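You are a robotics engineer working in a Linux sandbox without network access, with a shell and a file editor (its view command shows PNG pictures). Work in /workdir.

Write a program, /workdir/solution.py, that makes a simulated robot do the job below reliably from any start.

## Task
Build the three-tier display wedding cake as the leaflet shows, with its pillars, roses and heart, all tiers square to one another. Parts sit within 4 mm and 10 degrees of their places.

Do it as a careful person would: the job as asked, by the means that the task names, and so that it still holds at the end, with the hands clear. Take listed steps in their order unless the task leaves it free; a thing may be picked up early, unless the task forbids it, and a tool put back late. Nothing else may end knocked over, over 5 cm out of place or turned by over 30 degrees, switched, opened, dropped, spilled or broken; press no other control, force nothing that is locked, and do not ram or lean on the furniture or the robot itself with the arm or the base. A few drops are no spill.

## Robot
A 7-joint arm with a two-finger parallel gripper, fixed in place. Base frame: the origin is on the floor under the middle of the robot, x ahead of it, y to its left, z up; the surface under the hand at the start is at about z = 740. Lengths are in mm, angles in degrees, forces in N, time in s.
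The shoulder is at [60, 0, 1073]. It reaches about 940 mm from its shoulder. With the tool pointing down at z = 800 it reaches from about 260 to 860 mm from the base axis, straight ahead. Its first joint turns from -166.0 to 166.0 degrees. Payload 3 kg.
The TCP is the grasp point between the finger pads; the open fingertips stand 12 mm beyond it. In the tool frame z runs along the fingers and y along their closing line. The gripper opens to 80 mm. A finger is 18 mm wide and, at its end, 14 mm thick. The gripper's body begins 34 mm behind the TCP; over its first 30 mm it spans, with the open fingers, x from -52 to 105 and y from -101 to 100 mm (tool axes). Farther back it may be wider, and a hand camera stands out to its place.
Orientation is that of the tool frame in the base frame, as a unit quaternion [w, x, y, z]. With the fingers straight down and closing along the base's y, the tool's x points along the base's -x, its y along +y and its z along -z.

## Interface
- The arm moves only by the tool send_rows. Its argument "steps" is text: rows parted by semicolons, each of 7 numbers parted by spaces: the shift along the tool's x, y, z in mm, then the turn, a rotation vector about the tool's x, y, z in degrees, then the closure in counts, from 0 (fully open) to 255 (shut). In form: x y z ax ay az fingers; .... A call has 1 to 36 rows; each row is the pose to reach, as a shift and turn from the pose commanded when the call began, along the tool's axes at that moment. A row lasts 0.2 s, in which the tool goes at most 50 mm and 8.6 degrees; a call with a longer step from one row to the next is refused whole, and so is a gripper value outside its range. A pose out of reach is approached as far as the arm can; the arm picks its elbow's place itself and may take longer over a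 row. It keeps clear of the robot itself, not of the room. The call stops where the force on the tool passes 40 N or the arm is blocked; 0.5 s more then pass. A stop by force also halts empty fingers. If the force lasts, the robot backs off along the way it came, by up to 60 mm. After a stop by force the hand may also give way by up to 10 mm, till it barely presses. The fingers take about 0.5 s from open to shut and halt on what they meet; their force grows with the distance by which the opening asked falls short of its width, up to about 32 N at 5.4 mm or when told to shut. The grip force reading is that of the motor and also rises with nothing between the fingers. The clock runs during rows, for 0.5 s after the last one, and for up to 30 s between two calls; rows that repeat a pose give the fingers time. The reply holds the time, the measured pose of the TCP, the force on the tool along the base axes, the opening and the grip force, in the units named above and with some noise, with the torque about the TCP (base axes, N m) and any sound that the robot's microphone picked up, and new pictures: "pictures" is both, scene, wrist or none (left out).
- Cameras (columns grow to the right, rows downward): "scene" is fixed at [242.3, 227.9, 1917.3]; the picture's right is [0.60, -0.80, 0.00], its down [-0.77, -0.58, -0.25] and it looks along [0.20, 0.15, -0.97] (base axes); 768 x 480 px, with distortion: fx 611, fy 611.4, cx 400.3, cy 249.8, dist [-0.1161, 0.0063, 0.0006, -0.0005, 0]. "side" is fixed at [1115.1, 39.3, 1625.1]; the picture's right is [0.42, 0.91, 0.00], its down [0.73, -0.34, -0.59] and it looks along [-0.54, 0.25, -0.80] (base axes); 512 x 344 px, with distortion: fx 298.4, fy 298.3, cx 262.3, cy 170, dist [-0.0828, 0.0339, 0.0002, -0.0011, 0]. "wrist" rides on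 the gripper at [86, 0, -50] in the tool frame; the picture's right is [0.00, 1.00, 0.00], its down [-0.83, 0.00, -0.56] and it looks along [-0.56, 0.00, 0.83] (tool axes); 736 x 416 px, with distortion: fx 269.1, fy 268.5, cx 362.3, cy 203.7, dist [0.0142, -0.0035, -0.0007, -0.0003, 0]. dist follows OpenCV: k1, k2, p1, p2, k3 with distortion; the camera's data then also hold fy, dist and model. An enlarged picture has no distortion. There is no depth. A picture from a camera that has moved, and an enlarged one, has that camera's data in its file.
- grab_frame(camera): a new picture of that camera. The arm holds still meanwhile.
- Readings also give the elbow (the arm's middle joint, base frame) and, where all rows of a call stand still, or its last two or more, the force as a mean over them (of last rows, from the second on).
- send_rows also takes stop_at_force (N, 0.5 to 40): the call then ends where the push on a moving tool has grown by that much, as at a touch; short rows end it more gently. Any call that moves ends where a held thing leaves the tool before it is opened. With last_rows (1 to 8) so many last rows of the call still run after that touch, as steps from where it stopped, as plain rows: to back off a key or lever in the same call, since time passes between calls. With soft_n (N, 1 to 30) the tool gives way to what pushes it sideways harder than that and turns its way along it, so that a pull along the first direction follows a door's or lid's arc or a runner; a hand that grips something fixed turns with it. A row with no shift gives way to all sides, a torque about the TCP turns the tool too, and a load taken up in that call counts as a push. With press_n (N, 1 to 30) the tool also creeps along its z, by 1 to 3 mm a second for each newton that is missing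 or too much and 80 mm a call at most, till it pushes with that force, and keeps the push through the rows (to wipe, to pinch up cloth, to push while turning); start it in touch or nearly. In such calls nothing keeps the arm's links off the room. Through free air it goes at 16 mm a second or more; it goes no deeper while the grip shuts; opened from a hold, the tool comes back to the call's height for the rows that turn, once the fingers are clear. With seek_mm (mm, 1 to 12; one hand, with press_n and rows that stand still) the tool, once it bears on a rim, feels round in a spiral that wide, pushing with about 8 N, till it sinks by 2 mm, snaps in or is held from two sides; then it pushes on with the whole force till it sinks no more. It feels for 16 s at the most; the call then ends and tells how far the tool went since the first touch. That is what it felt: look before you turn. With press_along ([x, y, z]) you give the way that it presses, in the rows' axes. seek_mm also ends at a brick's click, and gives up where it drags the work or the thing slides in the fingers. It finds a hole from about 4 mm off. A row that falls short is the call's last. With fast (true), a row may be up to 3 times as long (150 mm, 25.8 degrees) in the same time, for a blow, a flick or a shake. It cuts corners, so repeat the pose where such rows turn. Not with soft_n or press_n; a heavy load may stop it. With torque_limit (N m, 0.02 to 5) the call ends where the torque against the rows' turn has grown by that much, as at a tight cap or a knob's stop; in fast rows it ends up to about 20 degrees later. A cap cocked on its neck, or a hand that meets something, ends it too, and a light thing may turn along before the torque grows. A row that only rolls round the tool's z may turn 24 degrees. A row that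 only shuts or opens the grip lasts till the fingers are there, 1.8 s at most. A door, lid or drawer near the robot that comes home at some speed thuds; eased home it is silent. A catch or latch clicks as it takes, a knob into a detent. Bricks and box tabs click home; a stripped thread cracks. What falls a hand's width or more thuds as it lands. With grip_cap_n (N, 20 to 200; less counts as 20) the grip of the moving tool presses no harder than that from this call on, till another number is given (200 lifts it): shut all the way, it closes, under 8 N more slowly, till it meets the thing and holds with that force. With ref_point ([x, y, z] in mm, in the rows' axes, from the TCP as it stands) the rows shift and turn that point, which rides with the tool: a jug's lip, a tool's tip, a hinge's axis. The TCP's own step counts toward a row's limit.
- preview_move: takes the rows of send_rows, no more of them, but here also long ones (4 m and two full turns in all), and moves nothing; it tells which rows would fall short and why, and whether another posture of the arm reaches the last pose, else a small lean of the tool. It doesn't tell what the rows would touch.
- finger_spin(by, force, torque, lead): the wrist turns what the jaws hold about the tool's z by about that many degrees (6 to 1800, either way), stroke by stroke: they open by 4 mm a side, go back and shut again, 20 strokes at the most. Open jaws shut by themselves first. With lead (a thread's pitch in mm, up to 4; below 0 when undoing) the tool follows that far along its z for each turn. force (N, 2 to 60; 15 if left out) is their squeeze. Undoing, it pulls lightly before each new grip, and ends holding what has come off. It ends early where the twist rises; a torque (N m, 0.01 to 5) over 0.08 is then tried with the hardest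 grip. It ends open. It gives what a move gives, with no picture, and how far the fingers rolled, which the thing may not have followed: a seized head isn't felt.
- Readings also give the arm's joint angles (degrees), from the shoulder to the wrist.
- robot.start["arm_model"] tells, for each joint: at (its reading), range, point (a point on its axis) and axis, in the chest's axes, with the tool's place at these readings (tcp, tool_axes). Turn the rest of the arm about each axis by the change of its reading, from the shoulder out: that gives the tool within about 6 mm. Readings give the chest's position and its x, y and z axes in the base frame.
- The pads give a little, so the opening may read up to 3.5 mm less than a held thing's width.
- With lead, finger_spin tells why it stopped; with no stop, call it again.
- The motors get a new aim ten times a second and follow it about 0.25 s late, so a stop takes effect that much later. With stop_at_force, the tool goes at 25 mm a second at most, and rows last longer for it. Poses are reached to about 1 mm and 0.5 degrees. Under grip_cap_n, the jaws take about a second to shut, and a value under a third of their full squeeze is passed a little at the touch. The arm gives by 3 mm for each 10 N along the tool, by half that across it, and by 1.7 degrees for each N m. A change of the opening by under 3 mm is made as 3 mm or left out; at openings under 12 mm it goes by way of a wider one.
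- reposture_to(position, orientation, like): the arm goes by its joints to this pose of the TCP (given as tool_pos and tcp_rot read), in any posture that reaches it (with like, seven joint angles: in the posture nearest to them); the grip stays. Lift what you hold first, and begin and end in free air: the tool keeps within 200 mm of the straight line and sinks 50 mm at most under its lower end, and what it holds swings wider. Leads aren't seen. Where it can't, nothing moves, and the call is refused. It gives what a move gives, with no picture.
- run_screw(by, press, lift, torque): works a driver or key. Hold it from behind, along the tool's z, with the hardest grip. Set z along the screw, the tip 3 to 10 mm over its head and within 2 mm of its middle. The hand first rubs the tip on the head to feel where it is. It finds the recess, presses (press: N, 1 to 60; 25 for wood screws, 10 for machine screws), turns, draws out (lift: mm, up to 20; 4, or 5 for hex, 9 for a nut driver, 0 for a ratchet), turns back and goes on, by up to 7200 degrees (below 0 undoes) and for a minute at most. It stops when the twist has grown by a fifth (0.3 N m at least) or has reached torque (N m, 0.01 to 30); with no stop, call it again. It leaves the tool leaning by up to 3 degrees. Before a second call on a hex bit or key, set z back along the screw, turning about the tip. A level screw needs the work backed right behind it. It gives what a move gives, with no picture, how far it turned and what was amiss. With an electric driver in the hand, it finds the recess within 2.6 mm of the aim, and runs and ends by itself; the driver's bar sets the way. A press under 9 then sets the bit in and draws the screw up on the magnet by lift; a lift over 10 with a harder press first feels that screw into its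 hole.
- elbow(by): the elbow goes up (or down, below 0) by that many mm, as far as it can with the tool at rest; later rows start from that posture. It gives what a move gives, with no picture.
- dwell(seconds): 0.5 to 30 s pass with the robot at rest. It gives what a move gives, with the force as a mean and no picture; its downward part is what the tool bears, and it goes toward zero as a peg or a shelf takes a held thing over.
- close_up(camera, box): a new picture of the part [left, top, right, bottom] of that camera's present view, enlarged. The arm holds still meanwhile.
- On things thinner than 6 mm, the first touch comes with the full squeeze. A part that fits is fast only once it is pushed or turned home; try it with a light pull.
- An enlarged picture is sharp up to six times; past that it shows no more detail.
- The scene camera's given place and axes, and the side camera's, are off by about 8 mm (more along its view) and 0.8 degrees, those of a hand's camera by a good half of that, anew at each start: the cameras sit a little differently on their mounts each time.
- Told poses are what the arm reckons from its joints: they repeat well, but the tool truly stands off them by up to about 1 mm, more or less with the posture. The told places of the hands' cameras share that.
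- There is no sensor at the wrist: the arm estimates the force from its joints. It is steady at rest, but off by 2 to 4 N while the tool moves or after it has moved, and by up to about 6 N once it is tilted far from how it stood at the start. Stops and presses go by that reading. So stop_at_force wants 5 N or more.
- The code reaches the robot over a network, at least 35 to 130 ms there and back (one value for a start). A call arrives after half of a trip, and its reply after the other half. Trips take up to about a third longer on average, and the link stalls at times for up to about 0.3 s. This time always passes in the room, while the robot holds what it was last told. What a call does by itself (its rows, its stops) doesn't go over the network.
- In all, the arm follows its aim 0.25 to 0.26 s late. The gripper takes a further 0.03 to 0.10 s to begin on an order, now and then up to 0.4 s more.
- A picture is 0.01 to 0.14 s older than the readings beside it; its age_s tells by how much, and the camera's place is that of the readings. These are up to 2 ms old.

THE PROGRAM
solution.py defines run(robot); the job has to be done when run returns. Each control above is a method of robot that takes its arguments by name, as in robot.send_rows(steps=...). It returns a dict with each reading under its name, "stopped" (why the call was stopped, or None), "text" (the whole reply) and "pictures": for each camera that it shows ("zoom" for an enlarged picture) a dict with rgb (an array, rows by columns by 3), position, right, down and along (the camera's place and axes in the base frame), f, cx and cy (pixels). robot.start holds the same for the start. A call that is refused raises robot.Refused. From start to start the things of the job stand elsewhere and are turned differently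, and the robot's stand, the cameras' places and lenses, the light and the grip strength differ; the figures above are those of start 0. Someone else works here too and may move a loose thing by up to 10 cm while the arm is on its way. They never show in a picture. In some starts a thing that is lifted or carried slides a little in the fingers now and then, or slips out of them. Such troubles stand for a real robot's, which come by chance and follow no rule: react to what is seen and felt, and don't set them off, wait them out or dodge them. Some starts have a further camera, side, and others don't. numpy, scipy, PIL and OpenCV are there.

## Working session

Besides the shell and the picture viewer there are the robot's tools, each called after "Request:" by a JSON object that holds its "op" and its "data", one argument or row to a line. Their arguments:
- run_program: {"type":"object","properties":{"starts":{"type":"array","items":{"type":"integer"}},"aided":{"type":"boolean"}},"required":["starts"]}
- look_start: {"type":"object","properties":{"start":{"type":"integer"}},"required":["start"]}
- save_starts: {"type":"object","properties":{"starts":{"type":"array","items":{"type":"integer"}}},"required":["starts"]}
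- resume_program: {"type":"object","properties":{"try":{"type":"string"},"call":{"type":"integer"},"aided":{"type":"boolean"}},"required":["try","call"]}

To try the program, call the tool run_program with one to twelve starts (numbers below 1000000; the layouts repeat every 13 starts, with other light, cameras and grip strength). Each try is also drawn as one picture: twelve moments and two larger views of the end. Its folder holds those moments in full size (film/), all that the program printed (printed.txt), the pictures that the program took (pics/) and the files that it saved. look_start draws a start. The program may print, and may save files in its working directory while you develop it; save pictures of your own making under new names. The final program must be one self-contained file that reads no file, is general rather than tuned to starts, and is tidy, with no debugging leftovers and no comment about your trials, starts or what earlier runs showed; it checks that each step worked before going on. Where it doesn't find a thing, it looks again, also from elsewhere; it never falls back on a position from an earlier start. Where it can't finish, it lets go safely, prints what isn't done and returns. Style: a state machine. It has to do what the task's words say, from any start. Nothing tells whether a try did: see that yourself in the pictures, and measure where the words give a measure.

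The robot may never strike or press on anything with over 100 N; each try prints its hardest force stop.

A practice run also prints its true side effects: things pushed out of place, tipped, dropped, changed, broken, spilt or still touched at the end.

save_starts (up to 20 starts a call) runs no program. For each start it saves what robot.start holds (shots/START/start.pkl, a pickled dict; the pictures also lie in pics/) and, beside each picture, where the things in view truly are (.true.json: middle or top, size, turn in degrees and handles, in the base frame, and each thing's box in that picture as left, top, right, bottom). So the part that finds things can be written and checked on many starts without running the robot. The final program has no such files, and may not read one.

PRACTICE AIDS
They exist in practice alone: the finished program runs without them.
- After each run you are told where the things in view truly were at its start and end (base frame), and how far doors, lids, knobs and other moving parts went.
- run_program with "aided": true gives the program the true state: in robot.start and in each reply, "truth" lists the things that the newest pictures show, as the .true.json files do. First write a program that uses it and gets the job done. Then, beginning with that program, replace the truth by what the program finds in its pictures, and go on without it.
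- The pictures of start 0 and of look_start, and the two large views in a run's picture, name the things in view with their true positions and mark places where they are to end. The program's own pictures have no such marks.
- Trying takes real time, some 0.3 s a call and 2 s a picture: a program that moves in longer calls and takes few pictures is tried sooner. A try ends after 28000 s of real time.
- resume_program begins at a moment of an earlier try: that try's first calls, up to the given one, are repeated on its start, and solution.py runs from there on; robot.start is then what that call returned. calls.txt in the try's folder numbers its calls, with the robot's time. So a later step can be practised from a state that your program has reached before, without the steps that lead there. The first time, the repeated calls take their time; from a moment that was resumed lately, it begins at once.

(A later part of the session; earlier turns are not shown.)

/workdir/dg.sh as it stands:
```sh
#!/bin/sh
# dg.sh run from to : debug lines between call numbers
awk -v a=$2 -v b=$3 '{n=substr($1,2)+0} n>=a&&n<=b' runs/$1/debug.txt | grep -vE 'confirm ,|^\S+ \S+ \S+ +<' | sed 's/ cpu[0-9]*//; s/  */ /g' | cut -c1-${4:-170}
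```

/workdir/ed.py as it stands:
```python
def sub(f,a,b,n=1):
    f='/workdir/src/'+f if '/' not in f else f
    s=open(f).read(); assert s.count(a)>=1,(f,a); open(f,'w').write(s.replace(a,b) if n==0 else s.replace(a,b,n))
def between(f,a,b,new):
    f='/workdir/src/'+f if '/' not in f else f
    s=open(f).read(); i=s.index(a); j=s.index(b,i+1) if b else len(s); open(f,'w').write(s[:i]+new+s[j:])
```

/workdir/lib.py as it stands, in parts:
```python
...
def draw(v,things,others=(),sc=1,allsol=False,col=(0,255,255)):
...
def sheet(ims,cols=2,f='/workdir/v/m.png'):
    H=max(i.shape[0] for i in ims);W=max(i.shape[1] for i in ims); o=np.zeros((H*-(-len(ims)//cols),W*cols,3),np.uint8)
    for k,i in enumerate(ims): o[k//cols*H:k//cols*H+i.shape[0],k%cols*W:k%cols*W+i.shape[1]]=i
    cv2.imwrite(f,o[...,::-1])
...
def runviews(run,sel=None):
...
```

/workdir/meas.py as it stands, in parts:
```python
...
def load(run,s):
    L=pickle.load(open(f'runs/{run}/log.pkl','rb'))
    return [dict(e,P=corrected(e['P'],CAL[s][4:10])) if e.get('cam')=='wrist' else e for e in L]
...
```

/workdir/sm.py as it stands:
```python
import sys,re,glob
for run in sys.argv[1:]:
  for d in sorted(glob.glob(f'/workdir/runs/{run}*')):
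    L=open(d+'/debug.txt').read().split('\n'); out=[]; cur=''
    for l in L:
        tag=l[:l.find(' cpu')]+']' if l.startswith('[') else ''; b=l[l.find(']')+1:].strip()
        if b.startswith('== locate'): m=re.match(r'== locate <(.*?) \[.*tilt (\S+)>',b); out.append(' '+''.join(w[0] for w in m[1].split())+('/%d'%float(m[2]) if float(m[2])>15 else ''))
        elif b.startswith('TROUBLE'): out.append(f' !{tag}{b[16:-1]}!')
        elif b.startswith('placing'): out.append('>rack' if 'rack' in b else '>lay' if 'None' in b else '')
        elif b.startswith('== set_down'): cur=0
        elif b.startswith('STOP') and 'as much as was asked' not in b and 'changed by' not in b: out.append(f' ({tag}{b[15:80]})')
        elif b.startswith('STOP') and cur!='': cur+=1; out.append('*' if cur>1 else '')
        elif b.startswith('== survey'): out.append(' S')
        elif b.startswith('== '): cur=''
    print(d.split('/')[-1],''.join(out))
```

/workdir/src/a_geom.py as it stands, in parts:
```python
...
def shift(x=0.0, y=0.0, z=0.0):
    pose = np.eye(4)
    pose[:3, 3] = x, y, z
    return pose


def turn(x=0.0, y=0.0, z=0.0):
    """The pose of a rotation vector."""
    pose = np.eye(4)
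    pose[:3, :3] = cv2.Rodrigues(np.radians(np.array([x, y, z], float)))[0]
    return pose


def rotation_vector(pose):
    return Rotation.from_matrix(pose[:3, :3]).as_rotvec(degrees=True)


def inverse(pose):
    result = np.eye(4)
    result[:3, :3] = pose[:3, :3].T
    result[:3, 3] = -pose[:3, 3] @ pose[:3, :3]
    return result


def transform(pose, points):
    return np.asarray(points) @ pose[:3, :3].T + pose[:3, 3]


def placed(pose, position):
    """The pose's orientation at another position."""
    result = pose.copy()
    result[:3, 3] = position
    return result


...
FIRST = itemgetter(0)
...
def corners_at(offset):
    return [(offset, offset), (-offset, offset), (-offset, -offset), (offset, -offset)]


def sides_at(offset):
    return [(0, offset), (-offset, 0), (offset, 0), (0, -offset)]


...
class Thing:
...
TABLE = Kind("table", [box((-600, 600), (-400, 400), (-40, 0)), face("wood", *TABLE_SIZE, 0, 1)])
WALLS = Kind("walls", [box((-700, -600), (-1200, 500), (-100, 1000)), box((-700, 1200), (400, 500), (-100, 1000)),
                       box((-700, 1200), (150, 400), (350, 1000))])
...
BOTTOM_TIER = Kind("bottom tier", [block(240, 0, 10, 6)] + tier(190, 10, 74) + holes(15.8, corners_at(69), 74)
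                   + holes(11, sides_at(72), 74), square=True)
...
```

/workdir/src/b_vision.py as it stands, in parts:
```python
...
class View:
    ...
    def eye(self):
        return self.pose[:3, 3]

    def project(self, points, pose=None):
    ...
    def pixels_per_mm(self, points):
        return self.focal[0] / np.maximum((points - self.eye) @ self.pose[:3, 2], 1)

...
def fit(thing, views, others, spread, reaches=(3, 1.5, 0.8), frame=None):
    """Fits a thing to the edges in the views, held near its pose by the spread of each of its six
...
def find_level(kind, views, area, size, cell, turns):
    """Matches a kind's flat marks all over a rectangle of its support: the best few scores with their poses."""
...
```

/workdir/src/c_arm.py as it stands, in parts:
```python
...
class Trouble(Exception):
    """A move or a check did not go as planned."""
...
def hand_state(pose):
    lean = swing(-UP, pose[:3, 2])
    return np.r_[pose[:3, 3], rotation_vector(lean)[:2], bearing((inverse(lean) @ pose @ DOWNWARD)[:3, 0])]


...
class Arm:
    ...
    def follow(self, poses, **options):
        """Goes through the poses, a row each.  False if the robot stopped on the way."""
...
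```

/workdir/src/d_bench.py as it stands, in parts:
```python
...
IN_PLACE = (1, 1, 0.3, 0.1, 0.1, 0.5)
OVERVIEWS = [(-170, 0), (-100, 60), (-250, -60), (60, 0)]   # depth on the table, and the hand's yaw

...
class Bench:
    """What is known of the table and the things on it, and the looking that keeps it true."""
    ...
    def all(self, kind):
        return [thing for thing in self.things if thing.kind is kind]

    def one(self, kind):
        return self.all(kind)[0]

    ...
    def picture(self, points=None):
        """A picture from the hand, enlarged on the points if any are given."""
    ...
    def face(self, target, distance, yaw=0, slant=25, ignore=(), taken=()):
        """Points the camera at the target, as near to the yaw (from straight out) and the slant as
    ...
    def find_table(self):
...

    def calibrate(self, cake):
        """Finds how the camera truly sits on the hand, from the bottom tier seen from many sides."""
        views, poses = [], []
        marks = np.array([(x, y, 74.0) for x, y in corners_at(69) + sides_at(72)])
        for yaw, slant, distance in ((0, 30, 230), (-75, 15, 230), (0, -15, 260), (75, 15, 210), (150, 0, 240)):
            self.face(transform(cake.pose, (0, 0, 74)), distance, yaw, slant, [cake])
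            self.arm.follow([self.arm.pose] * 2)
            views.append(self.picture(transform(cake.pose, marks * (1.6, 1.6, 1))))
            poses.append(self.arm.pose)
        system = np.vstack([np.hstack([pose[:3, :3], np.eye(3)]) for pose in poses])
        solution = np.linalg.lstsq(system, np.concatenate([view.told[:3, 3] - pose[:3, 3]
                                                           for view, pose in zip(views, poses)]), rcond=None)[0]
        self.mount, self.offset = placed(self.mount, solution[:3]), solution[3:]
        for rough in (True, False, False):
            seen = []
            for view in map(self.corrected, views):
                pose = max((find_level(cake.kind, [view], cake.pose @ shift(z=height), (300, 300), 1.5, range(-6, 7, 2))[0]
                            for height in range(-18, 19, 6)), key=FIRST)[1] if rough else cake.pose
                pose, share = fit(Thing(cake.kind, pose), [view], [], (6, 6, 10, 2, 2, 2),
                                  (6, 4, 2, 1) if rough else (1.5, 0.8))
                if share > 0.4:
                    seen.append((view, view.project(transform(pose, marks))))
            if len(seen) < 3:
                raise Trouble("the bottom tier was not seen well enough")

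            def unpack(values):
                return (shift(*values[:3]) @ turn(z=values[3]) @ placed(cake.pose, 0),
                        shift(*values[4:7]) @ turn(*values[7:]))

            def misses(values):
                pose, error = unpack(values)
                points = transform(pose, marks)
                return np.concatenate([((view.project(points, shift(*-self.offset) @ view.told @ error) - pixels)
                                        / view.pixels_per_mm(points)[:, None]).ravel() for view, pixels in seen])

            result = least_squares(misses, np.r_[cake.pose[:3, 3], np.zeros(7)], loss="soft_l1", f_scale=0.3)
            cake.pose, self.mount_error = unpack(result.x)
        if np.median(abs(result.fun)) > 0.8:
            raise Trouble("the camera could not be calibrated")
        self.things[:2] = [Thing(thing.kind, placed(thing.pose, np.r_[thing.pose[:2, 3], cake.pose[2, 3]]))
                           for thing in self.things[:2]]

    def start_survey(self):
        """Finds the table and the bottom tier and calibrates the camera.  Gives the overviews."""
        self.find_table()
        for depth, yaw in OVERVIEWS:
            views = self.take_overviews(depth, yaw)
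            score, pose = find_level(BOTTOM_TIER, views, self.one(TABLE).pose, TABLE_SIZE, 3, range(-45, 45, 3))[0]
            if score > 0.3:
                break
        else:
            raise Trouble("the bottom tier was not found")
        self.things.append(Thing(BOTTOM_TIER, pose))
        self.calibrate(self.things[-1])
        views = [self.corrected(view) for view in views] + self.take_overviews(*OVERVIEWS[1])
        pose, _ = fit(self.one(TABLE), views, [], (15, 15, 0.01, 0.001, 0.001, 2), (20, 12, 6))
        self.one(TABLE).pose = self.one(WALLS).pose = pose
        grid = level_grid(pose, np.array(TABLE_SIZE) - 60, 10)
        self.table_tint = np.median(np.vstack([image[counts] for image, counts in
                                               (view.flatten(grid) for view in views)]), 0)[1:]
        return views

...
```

Request:
{"op": "run_program", "data": {
  "starts": [44,45,46,47,48,49,50]
}}

```text
start 44: the program ran to its end; ended at 387 s after 255 calls; force stops 0; side effects: none; picture: runs/015_start44/film.png
truly, at the start (base frame, mm): bottom tier middle [415.0, 330.0, 777.0], turned -45.0 degrees; small sugar rose middle [51.0, 509.0, 773.0], turned -48.0 degrees; long pillar middle [193.0, 638.0, 795.0], turned -48.0 degrees; short pillar middle [146.0, 595.0, 790.0], turned -48.0 degrees; small sugar rose middle [40.0, 622.0, 761.0], turned -118.0 degrees; long pillar middle [236.0, 591.0, 795.0], turned -48.0 degrees; short pillar middle [189.0, 548.0, 790.0], turned -48.0 degrees; small sugar rose middle [138.0, 414.0, 773.0], turned -48.0 degrees; long pillar middle [279.0, 544.0, 795.0], turned -48.0 degrees; short pillar middle [232.0, 500.0, 790.0], turned -48.0 degrees; small sugar rose middle [181.0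, 367.0, 773.0], turned -48.0 degrees; long pillar middle [322.0, 496.0, 795.0], turned -48.0 degrees; short pillar middle [275.0, 453.0, 790.0], turned -48.0 degrees; large separator plate middle [721.0, 86.0, 763.0], turned -43.0 degrees; middle tier middle [501.0, 45.0, 773.0], turned -23.0 degrees; large sugar rose middle [133.0, 514.0, 779.0], turned -48.0 degrees
truly, at the end (base frame, mm): bottom tier middle [415.0, 330.0, 777.0], turned -45.0 degrees; small sugar rose middle [51.0, 509.0, 773.0], turned -48.0 degrees; long pillar middle [193.0, 638.0, 795.0], turned -48.0 degrees; short pillar middle [146.0, 595.0, 790.0], turned -48.0 degrees; small sugar rose middle [40.0, 622.0, 761.0], turned -118.0 degrees; long pillar middle [236.0, 591.0, 795.0], turned -48.0 degrees; short pillar middle [189.0, 548.0, 790.0], turned -48.0 degrees; small sugar rose middle [138.0, 414.0, 773.0], turned -48.0 degrees; long pillar middle [279.0, 544.0, 795.0], turned -48.0 degrees; short pillar middle [232.0, 500.0, 790.0], turned -48.0 degrees; small sugar rose middle [181.0, 367.0, 773.0], turned -48.0 degrees; long pillar middle [322.0, 496.0, 795.0], turned -48.0 degrees; short pillar middle [275.0, 453.0, 790.0], turned -48.0 degrees; large separator plate middle [721.0, 86.0, 763.0], turned -43.0 degrees; middle tier middle [501.0, 45.0, 773.0], turned -23.0 degrees; large sugar rose middle [133.0, 514.0, 779.0], turned -48.0 degrees
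survey: the bottom tier was not seen well enough
survey: the bottom tier was not found
survey: the bottom tier was not found
survey: the bottom tier was not found
survey: the bottom tier was not found
survey: the bottom tier was not found
survey: the bottom tier was not found
survey: the bottom tier was not found
Not done: small rose, long pillar, large plate, middle tier, large rose, short pillar, small plate, top tier, heart

start 45: the program ran to its end; ended at 1169 s after 662 calls; force stops 0; side effects: none; picture: runs/015_start45/film.png
truly, at the start (base frame, mm): bottom tier middle [359.0, 471.0, 777.0], turned -48.0 degrees; small sugar rose middle [-8.0, 658.0, 773.0], turned -45.0 degrees; long pillar middle [127.0, 793.0, 795.0], turned -45.0 degrees; short pillar middle [82.0, 748.0, 790.0], turned -45.0 degrees; small sugar rose middle [37.0, 612.0, 773.0], turned -45.0 degrees; long pillar middle [173.0, 748.0, 795.0], turned -45.0 degrees; short pillar middle [127.0, 703.0, 790.0], turned -45.0 degrees; small sugar rose middle [204.0, 522.0, 756.0], turned -137.0 degrees; long pillar middle [218.0, 703.0, 795.0], turned -45.0 degrees; short pillar middle [173.0, 658.0, 790.0], turned -45.0 degrees; small sugar rose middle [270.0, 592.0, 753.0], turned -151.0 degrees; long pillar middle [263.0, 658.0, 795.0], turned -45.0 degrees; short pillar middle [218.0, 612.0, 790.0], turned -45.0 degrees; large separator plate middle [673.0, 221.0, 763.0], turned -150.0 degrees; middle tier middle [431.0, 210.0, 773.0], turned -51.0 degrees; large sugar rose middle [73.0, 667.0, 779.0], turned -45.0 degrees
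truly, at the end (base frame, mm): bottom tier middle [359.0, 471.0, 777.0], turned -48.0 degrees; small sugar rose middle [310.0, 523.0, 815.0], turned -77.0 degrees; long pillar middle [363.0, 568.0, 837.0], turned -63.0 degrees; short pillar middle [300.0, 474.0, 950.0], turned -78.0 degrees; small sugar rose middle [306.0, 422.0, 815.0], turned -76.0 degrees; long pillar middle [456.0, 467.0, 837.0], turned -82.0 degrees; short pillar middle [361.0, 526.0, 950.0], turned -68.0 degrees; small sugar rose middle [412.0, 520.0, 815.0], turned -32.0 degrees; long pillar middle [261.0, 475.0, 837.0], turned -66.0 degrees; short pillar middle [413.0, 467.0, 950.0], turned -74.0 degrees; small sugar rose middle [407.0, 418.0, 815.0], turned -17.0 degrees; long pillar middle [354.0, 373.0, 837.0], turned -69.0 degrees; short pillar middle [354.0, 414.0, 950.0], turned -73.0 degrees; large separator plate middle [358.0, 471.0, 891.0], turned -138.0 degrees; middle tier middle [357.0, 470.0, 907.0], turned -48.0 degrees; large sugar rose middle [357.0, 470.0, 939.0], turned -49.0 degrees
The cake is built.

start 46: the program ran to its end; ended at 1065 s after 601 calls; force stops 0; side effects: none; picture: runs/015_start46/film.png
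truly, at the start (base frame, mm): bottom tier middle [456.0, 435.0, 777.0], turned -45.0 degrees; small sugar rose middle [105.0, 634.0, 773.0], turned -46.0 degrees; long pillar middle [242.0, 768.0, 795.0], turned -46.0 degrees; short pillar middle [196.0, 723.0, 790.0], turned -46.0 degrees; small sugar rose middle [150.0, 588.0, 773.0], turned -46.0 degrees; long pillar middle [287.0, 722.0, 795.0], turned -46.0 degrees; short pillar middle [241.0, 677.0, 790.0], turned -46.0 degrees; small sugar rose middle [81.0, 785.0, 757.0], turned 51.0 degrees; long pillar middle [332.0, 676.0, 795.0], turned -46.0 degrees; short pillar middle [286.0, 632.0, 790.0], turned -46.0 degrees; small sugar rose middle [274.0, 456.0, 756.0], turned -134.0 degrees; long pillar middle [376.0, 631.0, 795.0], turned -46.0 degrees; short pillar middle [331.0, 586.0, 790.0], turned -46.0 degrees; large separator plate middle [803.0, 202.0, 763.0], turned -44.0 degrees; middle tier middle [540.0, 217.0, 773.0], turned -72.0 degrees; large sugar rose middle [186.0, 642.0, 779.0], turned -46.0 degrees
truly, at the end (base frame, mm): bottom tier middle [456.0, 435.0, 777.0], turned -45.0 degrees; small sugar rose middle [507.0, 485.0, 815.0], turned -87.0 degrees; long pillar middle [456.0, 532.0, 837.0], turned -74.0 degrees; short pillar middle [455.0, 490.0, 950.0], turned -77.0 degrees; small sugar rose middle [405.0, 485.0, 815.0], turned -51.0 degrees; long pillar middle [358.0, 435.0, 837.0], turned -64.0 degrees; short pillar middle [398.0, 434.0, 950.0], turned -69.0 degrees; small sugar rose middle [405.0, 384.0, 815.0], turned 150.0 degrees; long pillar middle [456.0, 337.0, 837.0], turned -75.0 degrees; short pillar middle [512.0, 432.0, 950.0], turned -68.0 degrees; small sugar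 rose middle [507.0, 384.0, 815.0], turned -60.0 degrees; long pillar middle [554.0, 434.0, 837.0], turned -57.0 degrees; short pillar middle [454.0, 377.0, 950.0], turned -66.0 degrees; large separator plate middle [456.0, 434.0, 891.0], turned -45.0 degrees; middle tier middle [455.0, 433.0, 907.0], turned -45.0 degrees; large sugar rose middle [455.0, 433.0, 939.0], turned -29.0 degrees
The cake is built.

start 47: the program ran to its end; ended at 1141 s after 615 calls; force stops 2, the hardest at 40 N; side effects: wc rose is still touched; picture: runs/015_start47/film.png
truly, at the start (base frame, mm): bottom tier middle [403.0, 331.0, 777.0], turned -41.0 degrees; small sugar rose middle [1.0, 631.0, 757.0], turned -126.0 degrees; long pillar middle [198.0, 652.0, 795.0], turned -45.0 degrees; short pillar middle [153.0, 607.0, 790.0], turned -45.0 degrees; small sugar rose middle [107.0, 471.0, 773.0], turned -45.0 degrees; long pillar middle [243.0, 607.0, 795.0], turned -45.0 degrees; short pillar middle [198.0, 561.0, 790.0], turned -45.0 degrees; small sugar rose middle [153.0, 426.0, 773.0], turned -45.0 degrees; long pillar middle [289.0, 561.0, 795.0], turned -45.0 degrees; short pillar middle [243.0, 516.0, 790.0], turned -45.0 degrees; small sugar rose middle [139.0, 310.0, 761.0], turned -28.0 degrees; long pillar middle [334.0, 516.0, 795.0], turned -45.0 degrees; short pillar middle [288.0, 471.0, 790.0], turned -45.0 degrees; large separator plate middle [752.0, 72.0, 763.0], turned -50.0 degrees; middle tier middle [516.0, 96.0, 773.0], turned -50.0 degrees; large sugar rose middle [144.0, 525.0, 779.0], turned -45.0 degrees
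truly, at the end (base frame, mm): bottom tier middle [404.0, 331.0, 777.0], turned -41.0 degrees; small sugar rose middle [78.0, 597.0, 846.0], turned 16.0 degrees; long pillar middle [198.0, 652.0, 795.0], turned -45.0 degrees; short pillar middle [153.0, 606.0, 790.0], turned -45.0 degrees; small sugar rose middle [349.0, 379.0, 815.0], turned -51.0 degrees; long pillar middle [243.0, 606.0, 795.0], turned -45.0 degrees; short pillar middle [198.0, 561.0, 790.0], turned -45.0 degrees; small sugar rose middle [457.0, 283.0, 815.0], turned -88.0 degrees; long pillar middle [289.0, 561.0, 795.0], turned -45.0 degrees; short pillar middle [244.0, 516.0, 790.0], turned -45.0 degrees; small sugar rose middle [356.0, 277.0, 815.0], turned 50.0 degrees; long pillar middle [334.0, 516.0, 795.0], turned -45.0 degrees; short pillar middle [289.0, 471.0, 790.0], turned -45.0 degrees; large separator plate middle [752.0, 72.0, 763.0], turned -50.0 degrees; middle tier middle [516.0, 96.0, 773.0], turned -50.0 degrees; large sugar rose middle [144.0, 525.0, 779.0], turned -45.0 degrees
set_down: the small rose did not come to rest in its place
approach: the small rose has moved
grasp: the small rose is not in the fingers
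grasp: the small rose is not in the fingers
grasp: the small rose is not in the fingers
grasp: the small rose is not in the fingers
grasp: the small rose is not in the fingers
grasp: the small rose is not in the fingers
Not done: small rose, long pillar, large plate, middle tier, large rose, short pillar, small plate, top tier, heart

start 48: the program ran to its end; ended at 958 s after 501 calls; force stops 0; side effects: none; picture: runs/015_start48/film.png
truly, at the start (base frame, mm): bottom tier middle [385.0, 364.0, 777.0], turned -45.0 degrees; small sugar rose middle [251.0, 432.0, 756.0], turned -135.0 degrees; long pillar middle [170.0, 690.0, 795.0], turned -48.0 degrees; short pillar middle [123.0, 646.0, 790.0], turned -48.0 degrees; small sugar rose middle [71.0, 513.0, 773.0], turned -48.0 degrees; long pillar middle [213.0, 642.0, 795.0], turned -48.0 degrees; short pillar middle [166.0, 599.0, 790.0], turned -48.0 degrees; small sugar rose middle [-26.0, 634.0, 761.0], turned -106.0 degrees; long pillar middle [256.0, 595.0, 795.0], turned -48.0 degrees; short pillar middle [209.0, 552.0, 790.0], turned -48.0 degrees; small sugar rose middle [157.0, 418.0, 773.0], turned -48.0 degrees; long pillar middle [299.0, 547.0, 795.0], turned -48.0 degrees; short pillar middle [252.0, 504.0, 790.0], turned -48.0 degrees; large separator plate middle [717.0, 136.0, 763.0], turned -178.0 degrees; middle tier middle [429.0, 89.0, 773.0], turned -139.0 degrees; large sugar rose middle [109.0, 566.0, 779.0], turned -48.0 degrees
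truly, at the end (base frame, mm): bottom tier middle [385.0, 364.0, 777.0], turned -45.0 degrees; small sugar rose middle [436.0, 314.0, 815.0], turned -41.0 degrees; long pillar middle [170.0, 690.0, 795.0], turned -48.0 degrees; short pillar middle [123.0, 646.0, 790.0], turned -48.0 degrees; small sugar rose middle [436.0, 414.0, 815.0], turned -62.0 degrees; long pillar middle [213.0, 642.0, 795.0], turned -48.0 degrees; short pillar middle [166.0, 599.0, 790.0], turned -48.0 degrees; small sugar rose middle [515.0, 49.0, 768.0], turned -127.0 degrees; long pillar middle [256.0, 595.0, 795.0], turned -48.0 degrees; short pillar middle [209.0, 552.0, 790.0], turned -48.0 degrees; small sugar rose middle [334.0, 313.0, 815.0], turned -72.0 degrees; long pillar middle [299.0, 547.0, 795.0], turned -48.0 degrees; short pillar middle [252.0, 504.0, 790.0], turned -48.0 degrees; large separator plate middle [717.0, 136.0, 763.0], turned -178.0 degrees; middle tier middle [428.0, 89.0, 773.0], turned -139.0 degrees; large sugar rose middle [109.0, 566.0, 779.0], turned -48.0 degrees
choose: no small rose was found
carry: the arm was stopped on its way
locate: no way to take the small rose
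locate: no way to take the small rose
locate: no way to take the small rose
locate: no way to take the small rose
locate: no way to take the small rose
locate: no way to take the small rose
Not done: small rose, long pillar, large plate, middle tier, large rose, short pillar, small plate, top tier, heart

start 49: the program ran to its end; ended at 1121 s after 682 calls; force stops 0; side effects: none; picture: runs/015_start49/film.png
truly, at the start (base frame, mm): bottom tier middle [521.0, 442.0, 777.0], turned -47.0 degrees; small sugar rose middle [85.0, 659.0, 761.0], turned 99.0 degrees; long pillar middle [274.0, 761.0, 795.0], turned -36.0 degrees; short pillar middle [236.0, 710.0, 790.0], turned -36.0 degrees; small sugar rose middle [212.0, 569.0, 773.0], turned -36.0 degrees; long pillar middle [326.0, 723.0, 795.0], turned -36.0 degrees; short pillar middle [288.0, 672.0, 790.0], turned -36.0 degrees; small sugar rose middle [263.0, 531.0, 773.0], turned -36.0 degrees; long pillar middle [377.0, 685.0, 795.0], turned -36.0 degrees; short pillar middle [339.0, 634.0, 790.0], turned -36.0 degrees; small sugar rose middle [315.0, 493.0, 773.0], turned -36.0 degrees; long pillar middle [429.0, 647.0, 795.0], turned -36.0 degrees; short pillar middle [391.0, 596.0, 790.0], turned -36.0 degrees; large separator plate middle [835.0, 190.0, 763.0], turned -45.0 degrees; middle tier middle [597.0, 223.0, 773.0], turned 39.0 degrees; large sugar rose middle [239.0, 628.0, 779.0], turned -36.0 degrees
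truly, at the end (base frame, mm): bottom tier middle [521.0, 442.0, 777.0], turned -47.0 degrees; small sugar rose middle [570.0, 388.0, 815.0], turned 28.0 degrees; long pillar middle [525.0, 539.0, 837.0], turned -64.0 degrees; short pillar middle [523.0, 497.0, 950.0], turned -59.0 degrees; small sugar rose middle [573.0, 490.0, 815.0], turned -52.0 degrees; long pillar middle [423.0, 445.0, 837.0], turned -56.0 degrees; short pillar middle [465.0, 442.0, 950.0], turned -59.0 degrees; small sugar rose middle [468.0, 393.0, 815.0], turned -63.0 degrees; long pillar middle [517.0, 344.0, 837.0], turned -68.0 degrees; short pillar middle [578.0, 438.0, 950.0], turned -59.0 degrees; small sugar rose middle [471.0, 495.0, 815.0], turned -29.0 degrees; long pillar middle [618.0, 438.0, 837.0], turned -72.0 degrees; short pillar middle [519.0, 384.0, 950.0], turned -57.0 degrees; large separator plate middle [521.0, 442.0, 891.0], turned -47.0 degrees; middle tier middle [521.0, 441.0, 907.0], turned 43.0 degrees; large sugar rose middle [521.0, 441.0, 939.0], turned -24.0 degrees
The cake is built.

start 50: the program ran to its end; ended at 1692 s after 907 calls; force stops 0; side effects: none; picture: runs/015_start50/film.png
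truly, at the start (base frame, mm): bottom tier middle [483.0, 416.0, 777.0], turned -46.0 degrees; small sugar rose middle [112.0, 629.0, 772.0], turned -44.0 degrees; long pillar middle [282.0, 729.0, 795.0], turned -49.0 degrees; short pillar middle [234.0, 687.0, 790.0], turned -49.0 degrees; small sugar rose middle [180.0, 555.0, 773.0], turned -49.0 degrees; long pillar middle [325.0, 681.0, 795.0], turned -49.0 degrees; short pillar middle [277.0, 639.0, 790.0], turned -49.0 degrees; small sugar rose middle [131.0, 447.0, 762.0], turned -159.0 degrees; long pillar middle [367.0, 633.0, 795.0], turned -49.0 degrees; short pillar middle [319.0, 591.0, 790.0], turned -49.0 degrees; small sugar rose middle [146.0, 777.0, 756.0], turned 41.0 degrees; long pillar middle [409.0, 585.0, 795.0], turned -49.0 degrees; short pillar middle [361.0, 543.0, 790.0], turned -49.0 degrees; large separator plate middle [813.0, 149.0, 763.0], turned -46.0 degrees; middle tier middle [572.0, 122.0, 773.0], turned 14.0 degrees; large sugar rose middle [220.0, 607.0, 779.0], turned -49.0 degrees
truly, at the end (base frame, mm): bottom tier middle [550.0, 409.0, 777.0], turned -45.0 degrees; small sugar rose middle [60.0, 558.0, 756.0], turned 122.0 degrees; long pillar middle [288.0, 715.0, 795.0], turned -51.0 degrees; short pillar middle [239.0, 674.0, 790.0], turned -50.0 degrees; small sugar rose middle [65.0, 693.0, 756.0], turned -91.0 degrees; long pillar middle [329.0, 666.0, 795.0], turned -50.0 degrees; short pillar middle [280.0, 625.0, 790.0], turned -50.0 degrees; small sugar rose middle [224.0, 494.0, 773.0], turned 116.0 degrees; long pillar middle [370.0, 617.0, 795.0], turned -50.0 degrees; short pillar middle [321.0, 576.0, 790.0], turned -50.0 degrees; small sugar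 rose middle [535.0, 466.0, 835.0], turned -75.0 degrees; long pillar middle [412.0, 568.0, 795.0], turned -50.0 degrees; short pillar middle [363.0, 527.0, 790.0], turned -50.0 degrees; large separator plate middle [813.0, 149.0, 763.0], turned -46.0 degrees; middle tier middle [572.0, 122.0, 773.0], turned 14.0 degrees; large sugar rose middle [223.0, 594.0, 779.0], turned -50.0 degrees
set_down: the bottom tier has moved
set_down: the small rose did not come to rest in its place
set_down: the bottom tier has moved
set_down: the small rose did not come to rest in its place
set_down: the bottom tier has moved
set_down: the bottom tier has moved
set_down: the bottom tier has moved
set_down: the bottom tier has moved
Not done: small rose, long pillar, large plate, middle tier, large rose, short pillar, small plate, top tier, heart
```

```bash
cd /workdir; python3 sm.py 015 | cut -c1-900; ./dg.sh 015_start44 0 70 200 | head -30; grep -h "settle miss" runs/015*/debug.txt | wc -l;  grep -h "settle miss" runs/015*/debug.txt | shuf -n 8 --random-source=cal.pkl
```

```text
015_start44  S ![24 v8]'the bottom tier was not seen well enough'! S ![57 v20]'the bottom tier was not found'! S ![89 v32]'the bottom tier was not found'! S ![124 v44]'the bottom tier was not found'! S ![158 v56]'the bottom tier was not found'! S ![190 v68]'the bottom tier was not found'! S ![221 v80]'the bottom tier was not found'! S ![254 v92]'the bottom tier was not found'!
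015_start45  S sr/69>lay sr/89>lay sr sr sr/90 sr/88 lp lp lp lp lp mt lr sp sp sp sp sp tt h/101
015_start46  S sr/90 sr/88>lay sr sr sr/89 lp lp lp lp lp mt lr sp sp sp sp sp tt h
015_start47  S sr/89>lay sr/178>lay sr sr sr/89******** ![252 v69]'the small rose did not come to rest in its place'!>rack*>lay sr/84 sr/84 ![335 v92]'the small rose has moved'! S sr/68 ([382 v108]stopped in row 1: the force on the tool passed its limit at 40 N ) ![382 v108]'the small rose is not in the fingers'! S sr/68 ![426 v124]'the small rose is not in the fingers'! S sr/68 ([474 v140]stopped in row 1: the force on the tool passed its limit at 40 N ) ![474 v140]'the small rose is not in the fingers'! S sr/73 ![518 v156]'the small rose is not in the fingers'! S sr/68 ![566 v172]'the small rose is not in the fingers'! S sr/68 ![614 v188]'the small rose is not in the fingers'!
015_start48  S sr/90>lay sr sr sr/89 ![179 v57]'no small rose was found'! S sr/179>lay sr/89 ([269 v84]stopped in row 19: the held thing left the tool; the commanded po) ![269 v84]'the arm was stopped on its way'! S sr/107 ![312 v99]'no way to take the small rose'! S sr/107 ![347 v114]'no way to take the small rose'! S sr/108 ![385 v129]'no way to take the small rose'! S sr/107 ![422 v144]'no way to take the small rose'! S sr/105 ![462 v159]'no way to take the small rose'! S sr/107 ![500 v174]'no way to take the small rose'!
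015_start49  S sr/178>lay sr sr sr sr/81******* sr/70*** lp lp lp lp lp mt lr sp sp sp sp sp tt h
015_start50  S S S sr/139>lay sr/88>lay sr/179>lay sr ![431 v177]'the bottom tier has moved'!>rack sr/83 ![476 v187]'the small rose did not come to rest in its place'!>lay sr/89* ![536 v203]'the bottom tier has moved'!>rack**** sr/84****** ![663 v233]'the small rose did not come to rest in its place'!>lay sr ![702 v245]'the bottom tier has moved'!>rack** sr/89 ![746 v260]'the bottom tier has moved'!>rack*** sr/90 ![797 v274]'the bottom tier has moved'!>rack>rack>rack>rack*>lay sr/89>lay sr ![904 v308]'the bottom tier has moved'!
[0 v0] == survey 
[24 v8] TROUBLE Trouble('the bottom tier was not seen well enough')
[24 v8] == recover 
[25 v8] == survey 
[57 v20] TROUBLE Trouble('the bottom tier was not found')
[57 v20] == recover 
[58 v20] == survey 
144
[381 v108 cpu96]    settle miss [-0.08 -0.03 -0.6 ] [ 0.15 -0.04 -0.01]
[605 v155 cpu86]    settle miss [ 0.23 -0.68  0.46] [-0.01  0.15  0.1 ]
[153 v47 cpu56]    settle miss [ 0.03 -0.07  0.21] [ 0.3  -0.01  0.03]
[303 v86 cpu81]    settle miss [-0.5  -0.26 -0.11] [ 0.23 -0.07  0.12]
[696 v242 cpu200]    settle miss [0.13 0.25 0.16] [-0.1   0.27  0.24]
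[425 v124 cpu112]    settle miss [0.27 0.39 0.81] [ 0.21  0.17 -0.31]
[567 v144 cpu82]    settle miss [-0.23  0.06  0.45] [-0.29  0.16 -0.09]
[760 v264 cpu208]    settle miss [-0.28 -0.07  0.93] [0.27 0.27 0.13]
```

```bash
cd /workdir; cat > t.py <<'E'
from lib import *
V,L=runviews('015_start44',range(12))
ims=[cv2.resize(draw(v,[t for t in v.things if t.kind in (TABLE,BOTTOM_TIER)],allsol=True),None,fx=.62,fy=.62,interpolation=cv2.INTER_AREA) for v in V]
sheet(ims,3)
E
python3 t.py
```

```text
(no output)
```

View /workdir/v/m.png

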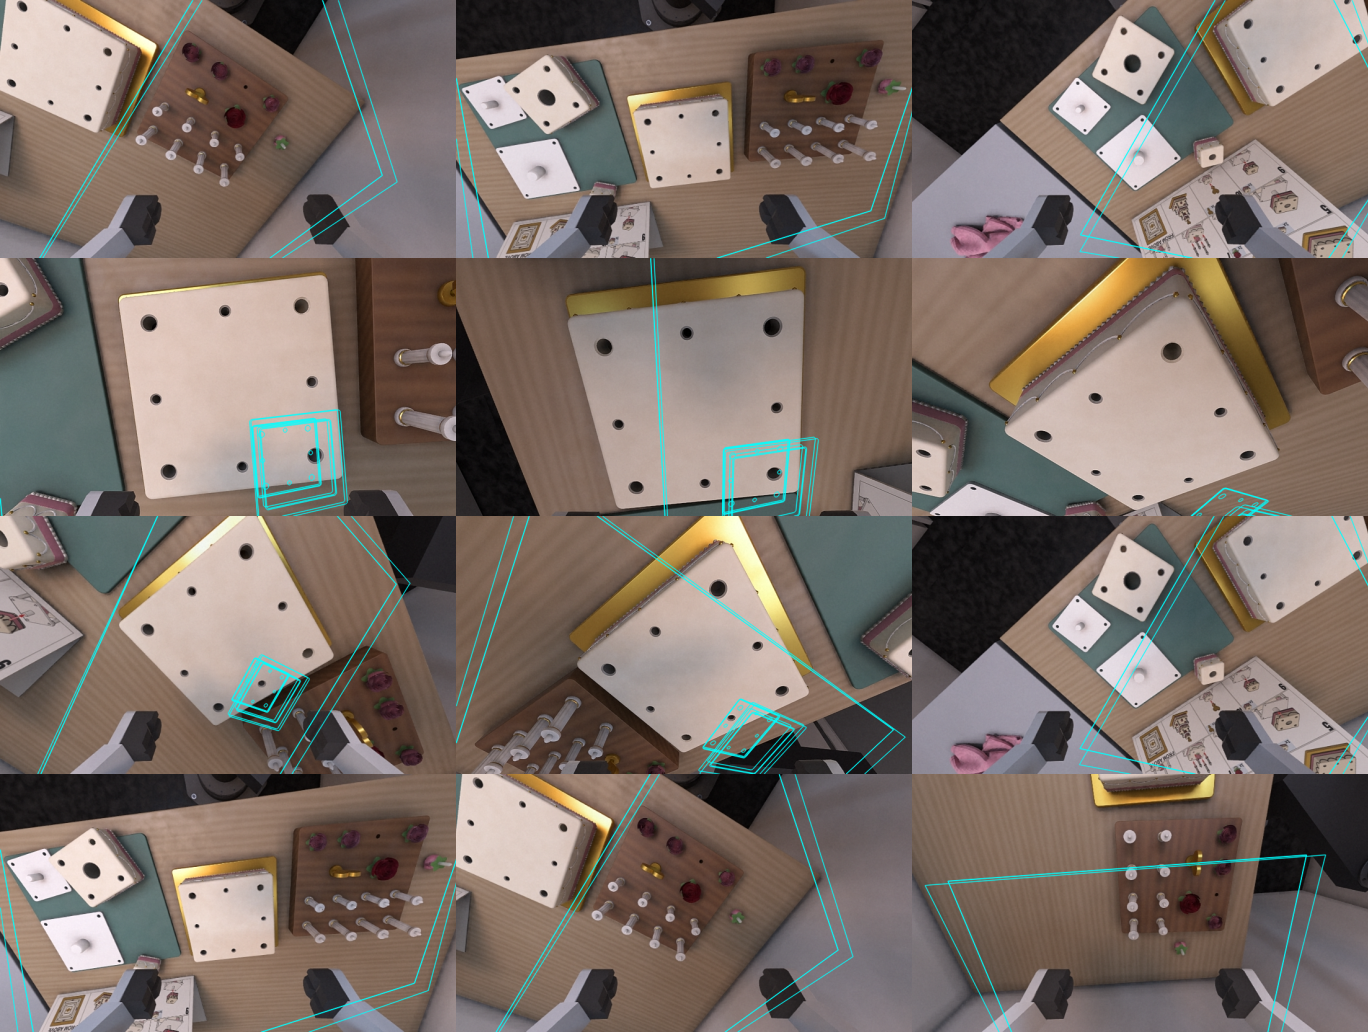

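```bash
cd /workdir; cat > t.py <<'E'
from lib import *
L=pickle.load(open('runs/015_start44/log.pkl','rb'))
print(L['cal'][0],L['cal'][1][:3,3])
for e in L['views'][:8]: print(hand_state(e['tool']),(inverse(e['tool'])@e['told'])[:3,3])
for r in sorted(glob.glob('runs/01[45]*')):
    L=pickle.load(open(r+'/log.pkl','rb')); P=[e['tool'] for e in L['views'][3:8]]
    A=np.vstack([np.hstack([p[:3,:3],np.eye(3)]) for p in P])
    print(r,L['cal'][0],L['cal'][1][:3,3],L['cal'][2][:3,3],rotation_vector(L['cal'][2]),np.linalg.svd(A)[1][-1].round(2))
E
python3 t.py
```

```text
[-1.16 -0.07 -0.32] [ 86.29   0.11 -50.18]
[ 144.3   483.5  1075.1   -14.5     4.2    73.76] [ 86.64   1.14 -49.54]
[ 348.8   268.2  1075.3    -8.82   12.06   37.42] [ 87.14   0.75 -49.41]
[ 578.2    66.2  1077.2    -1.93   14.73    6.94] [ 87.8    0.38 -49.55]
[445.2  355.9  956.2  -19.02  23.44  38.6 ] [ 87.07   0.67 -49.42]
[415.1  337.9  960.6   11.74   9.28 -51.42] [ 86.8   -0.59 -49.78]
[319.4  319.5  958.9    2.48 -14.68   8.56] [ 87.58   0.09 -50.07]
[417.1  337.   941.7  -14.73  -2.36  98.84] [ 85.98   1.33 -49.95]
[ 465.5   342.4   962.4     0.01   -0.11 -171.4 ] [ 85.07  -0.08 -49.83]
runs/014_start26 [-0.25  1.23 -0.73] [ 86.18   0.16 -50.41] [-2.66 -1.66 -8.51] [ 0.33  0.08 -0.45] 0.41
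runs/014_start27 [ 1.32  0.06 -0.33] [ 86.08  -0.04 -50.13] [-4.5   5.7  -0.51] [ 0.15  0.04 -0.15] 0.42
runs/014_start28 [ 0.69  1.15 -0.35] [ 86.15  -0.09 -50.2 ] [-0.5   0.06  5.  ] [-0.33  0.58 -0.76] 0.41
runs/014_start30 [ 0.9  -0.24 -0.21] [ 86.03  -0.02 -50.28] [ 1.03 -2.35  4.24] [-0.33  0.08  0.58] 0.33
runs/014_start32 [-1.   -0.01 -0.45] [ 86.29   0.05 -50.45] [-0.6  -1.6  -8.86] [0.17 0.27 0.58] 0.42
runs/014_start38 [-0.47 -0.79 -0.3 ] [ 86.1   -0.14 -50.32] [-1.06  4.69 -1.26] [ 0.26  0.08 -0.07] 0.41
runs/015_start44 [-1.16 -0.07 -0.32] [ 86.29   0.11 -50.18] [-269.14  180.77  845.76] [-174.38   18.48  -21.18] 0.41
runs/015_start45 [-0.57 -1.38 -0.54] [ 86.23   0.   -50.28] [ 3.57 -2.14  3.91] [-0.1  -0.09 -0.12] 0.41
runs/015_start46 [ 1.11  0.61 -0.86] [ 86.16  -0.04 -50.65] [-0.42  3.98  8.88] [0.22 0.06 0.21] 0.41
runs/015_start47 [-0.52  1.15 -1.15] [ 86.18   0.05 -50.93] [-3.81 -0.23  3.88] [-0.31  0.3  -0.65] 0.29
runs/015_start48 [ 0.43  1.22 -0.57] [ 86.22   0.07 -50.43] [-3.09  0.47 -0.19] [ 0.05  0.52 -0.38] 0.42
runs/015_start49 [ 0.15 -1.29 -0.42] [ 86.18  -0.07 -50.27] [ 2.04  5.15 -6.09] [-0.13  0.09 -0.09] 0.42
runs/015_start50 [-1.15 -0.68 -0.59] [ 86.19   0.23 -50.51] [ 0.44  3.96 -2.86] [ 0.22  0.47 -0.36] 0.41
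```

```bash
cd /workdir; cat > t2.py <<'E'
from ed import *
between('d_bench.py',"    def calibrate(","    def start_survey",'''    def calibrate(self, cake):
        """Finds how the camera truly sits on the hand, from the bottom tier seen from many sides."""
        views, poses = [], []
        for yaw, slant, distance in ((0, 30, 230), (-75, 15, 230), (0, -15, 260), (75, 15, 210), (150, 0, 240)):
            self.face(transform(cake.pose, (0, 0, 74)), distance, yaw, slant, [cake])
            self.arm.follow([self.arm.pose] * 2)
            views.append(self.picture(transform(cake.pose, CAKE_HOLES * (1.6, 1.6, 1))))
            poses.append(self.arm.pose)
        system = np.vstack([np.hstack([pose[:3, :3], np.eye(3)]) for pose in poses])
        solution = np.linalg.lstsq(system, np.concatenate([view.told[:3, 3] - pose[:3, 3]
                                                           for view, pose in zip(views, poses)]), rcond=None)[0]
        self.mount, self.offset = placed(self.mount, solution[:3]), solution[3:]
        miss = [self.adjust_camera(cake, views, rough) for rough in (True, False, False)][-1]
        if miss > 0.8:
            raise Trouble("the camera could not be calibrated")
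        for thing in (self.one(TABLE), self.one(WALLS)):
            thing.pose = placed(thing.pose, np.r_[thing.pose[:2, 3], cake.pose[2, 3]])

    def adjust_camera(self, cake, views, rough):
        """Finds the cake in each view, and then the cake's pose and the camera's error that suit all.
        Gives the usual miss that is left."""
        seen, start = [], cake.pose
        for view in map(self.corrected, views):
            pose = max((find_level(cake.kind, [view], start @ shift(z=height), (300, 300), 1.5, range(-6, 7, 2))[0]
                        for height in range(-18, 19, 6)), key=FIRST)[1] if rough else start
            pose, share = fit(Thing(cake.kind, pose), [view], [], (6, 6, 10, 2, 2, 2),
                              (6, 4, 2, 1) if rough else (1.5, 0.8))
            if share > 0.4:
                seen.append((view, view.project(transform(pose, CAKE_HOLES))))
        if len(seen) < 3:
            raise Trouble("the bottom tier was not seen well enough")

        def unpack(values):
            return start @ shift(*values[:3]) @ turn(z=values[3]), shift(*values[4:7]) @ turn(*values[7:])

        def misses(values):
            pose, error = unpack(values)
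            points = transform(pose, CAKE_HOLES)
            return np.concatenate([((view.project(points, shift(*-self.offset) @ view.told @ error) - pixels)
                                    / view.pixels_per_mm(points)[:, None]).ravel() for view, pixels in seen])

        bounds = np.array([60, 60, 40, 10, 25, 25, 25, 3, 3, 3])
        result = least_squares(misses, np.zeros(10), bounds=(-bounds, bounds), loss="soft_l1", f_scale=0.3)
        cake.pose, self.mount_error = unpack(result.x)
        return np.median(abs(result.fun))

''')
sub('d_bench.py',"OVERVIEWS = ","CAKE_HOLES = np.array([(x, y, 74.0) for x, y in corners_at(69) + sides_at(72)])\nOVERVIEWS = ")
sub('d_bench.py','''        self.find_table()
        for depth''','''        self.mount_error = np.eye(4)
        self.find_table()
        for depth''')
E
python3 t2.py; cat > t.py <<'E'
from lib import *
for r in sorted(glob.glob('runs/01[145]*')):
    V,L=runviews(r[5:],range(3,8))
    b=Bench.__new__(Bench); b.offset=L['cal'][0]; b.mount_error=np.eye(4)
    cake=[t for t in V[0].things if t.kind is BOTTOM_TIER][0]
    try: m=[b.adjust_camera(cake,V,r) for r in (True,False,False)]
    except Trouble as e: m=[9]
    d=inverse(L['cal'][2])@b.mount_error
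    print(r[5:],np.round(m,2),cake.pose[:3,3],'diff',d[:3,3],rotation_vector(d))
E
python3 t.py
```

```text
011_start0 [0.14 0.13 0.13] [492.35 399.27 740.13] diff [-0.05  0.02 -0.01] [ 0.    0.01 -0.01]
011_start1 [0.12 0.11 0.12] [491.25 314.19 739.96] diff [ 0.02  0.   -0.02] [-0.   -0.    0.01]
011_start10 [0.09 0.09 0.09] [520.42 441.45 739.25] diff [ 0.63 -1.73 10.38] [-0.05  0.18 -0.72]
011_start11 [0.09 0.09 0.09] [483.12 416.14 740.59] diff [-0.1   0.05 -0.01] [ 0.01  0.02 -0.03]
011_start12 [0.1 0.1 0.1] [520.07 408.48 741.32] diff [ 0.11  0.05 -0.01] [ 0.01 -0.03  0.04]
011_start2 [0.1 0.1 0.1] [558.75 412.61 740.93] diff [ 0.01 -0.01 -0.  ] [-0. -0.  0.]
011_start4 [0.11 0.11 0.09] [563.24 482.21 740.84] diff [ 0.01  0.02 -0.  ] [ 0. -0.  0.]
011_start5 [0.1  0.12 0.12] [415.17 329.93 740.11] diff [-0.06 -0.04  0.01] [-0.01  0.01 -0.03]
011_start6 [0.11 0.12 0.12] [359.26 470.52 740.33] diff [ 0.03  0.   -0.01] [ 0.   -0.01  0.  ]
011_start7 [0.17 0.17 0.17] [456.1  435.34 740.38] diff [-0.01 -0.1   0.03] [-0.02  0.   -0.  ]
011_start8 [0.11 0.11 0.1 ] [403.26 331.25 739.8 ] diff [-0.02 -0.06  0.01] [-0.01  0.   -0.02]
011_start9 [0.12 0.12 0.12] [385.31 365.5  740.47] diff [ 0.03  0.04 -0.02] [ 0.01 -0.01  0.03]
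014_start26 [0.1 0.1 0.1] [491.47 399.72 739.4 ] diff [-0.07  0.04 -0.01] [ 0.01  0.01 -0.01]
014_start27 [0.05 0.06 0.05] [491.32 314.16 739.98] diff [-0.01 -0.01  0.  ] [-0.  0. -0.]
014_start28 [0.19 0.17 0.17] [558.86 413.97 742.11] diff [ 0.09  0.06 -0.03] [ 0.01 -0.02  0.02]
014_start30 [0.09 0.08 0.08] [563.29 482.3  740.34] diff [ 0.    0.01 -0.  ] [ 0.   -0.    0.01]
014_start32 [0.09 0.05 0.06] [359.19 470.94 740.31] diff [ 0.03 -0.   -0.  ] [-0.   -0.01  0.01]
014_start38 [0.08 0.08 0.08] [519.34 408.55 740.45] diff [ 0.01  0.03 -0.01] [ 0.01 -0.   -0.01]
015_start44 [0.07 0.06 0.06] [415.21 330.88 739.79] diff [ 97.02 197.88 870.02] [174.34 -18.21  21.85]
015_start45 [0.1  0.09 0.09] [357.96 470.83 739.95] diff [-0.01  0.    0.  ] [0. 0. 0.]
015_start46 [0.06 0.06 0.06] [456.15 435.1  740.54] diff [ 0.02  0.01 -0.  ] [ 0. -0.  0.]
015_start47 [0.12 0.11 0.11] [403.48 331.19 740.26] diff [ 0.01 -0.01 -0.03] [-0.01 -0.    0.  ]
015_start48 [0.12 0.11 0.11] [385.29 364.62 740.87] diff [-0.03 -0.    0.05] [ 0.    0.01 -0.01]
015_start49 [0.15 0.15 0.15] [519.97 442.24 740.17] diff [ 0.03  0.02 -0.01] [ 0.   -0.01  0.  ]
015_start50 [0.12 0.12 0.12] [482.3  416.38 740.22] diff [ 0.02 -0.02  0.01] [-0.01 -0.    0.01]
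```

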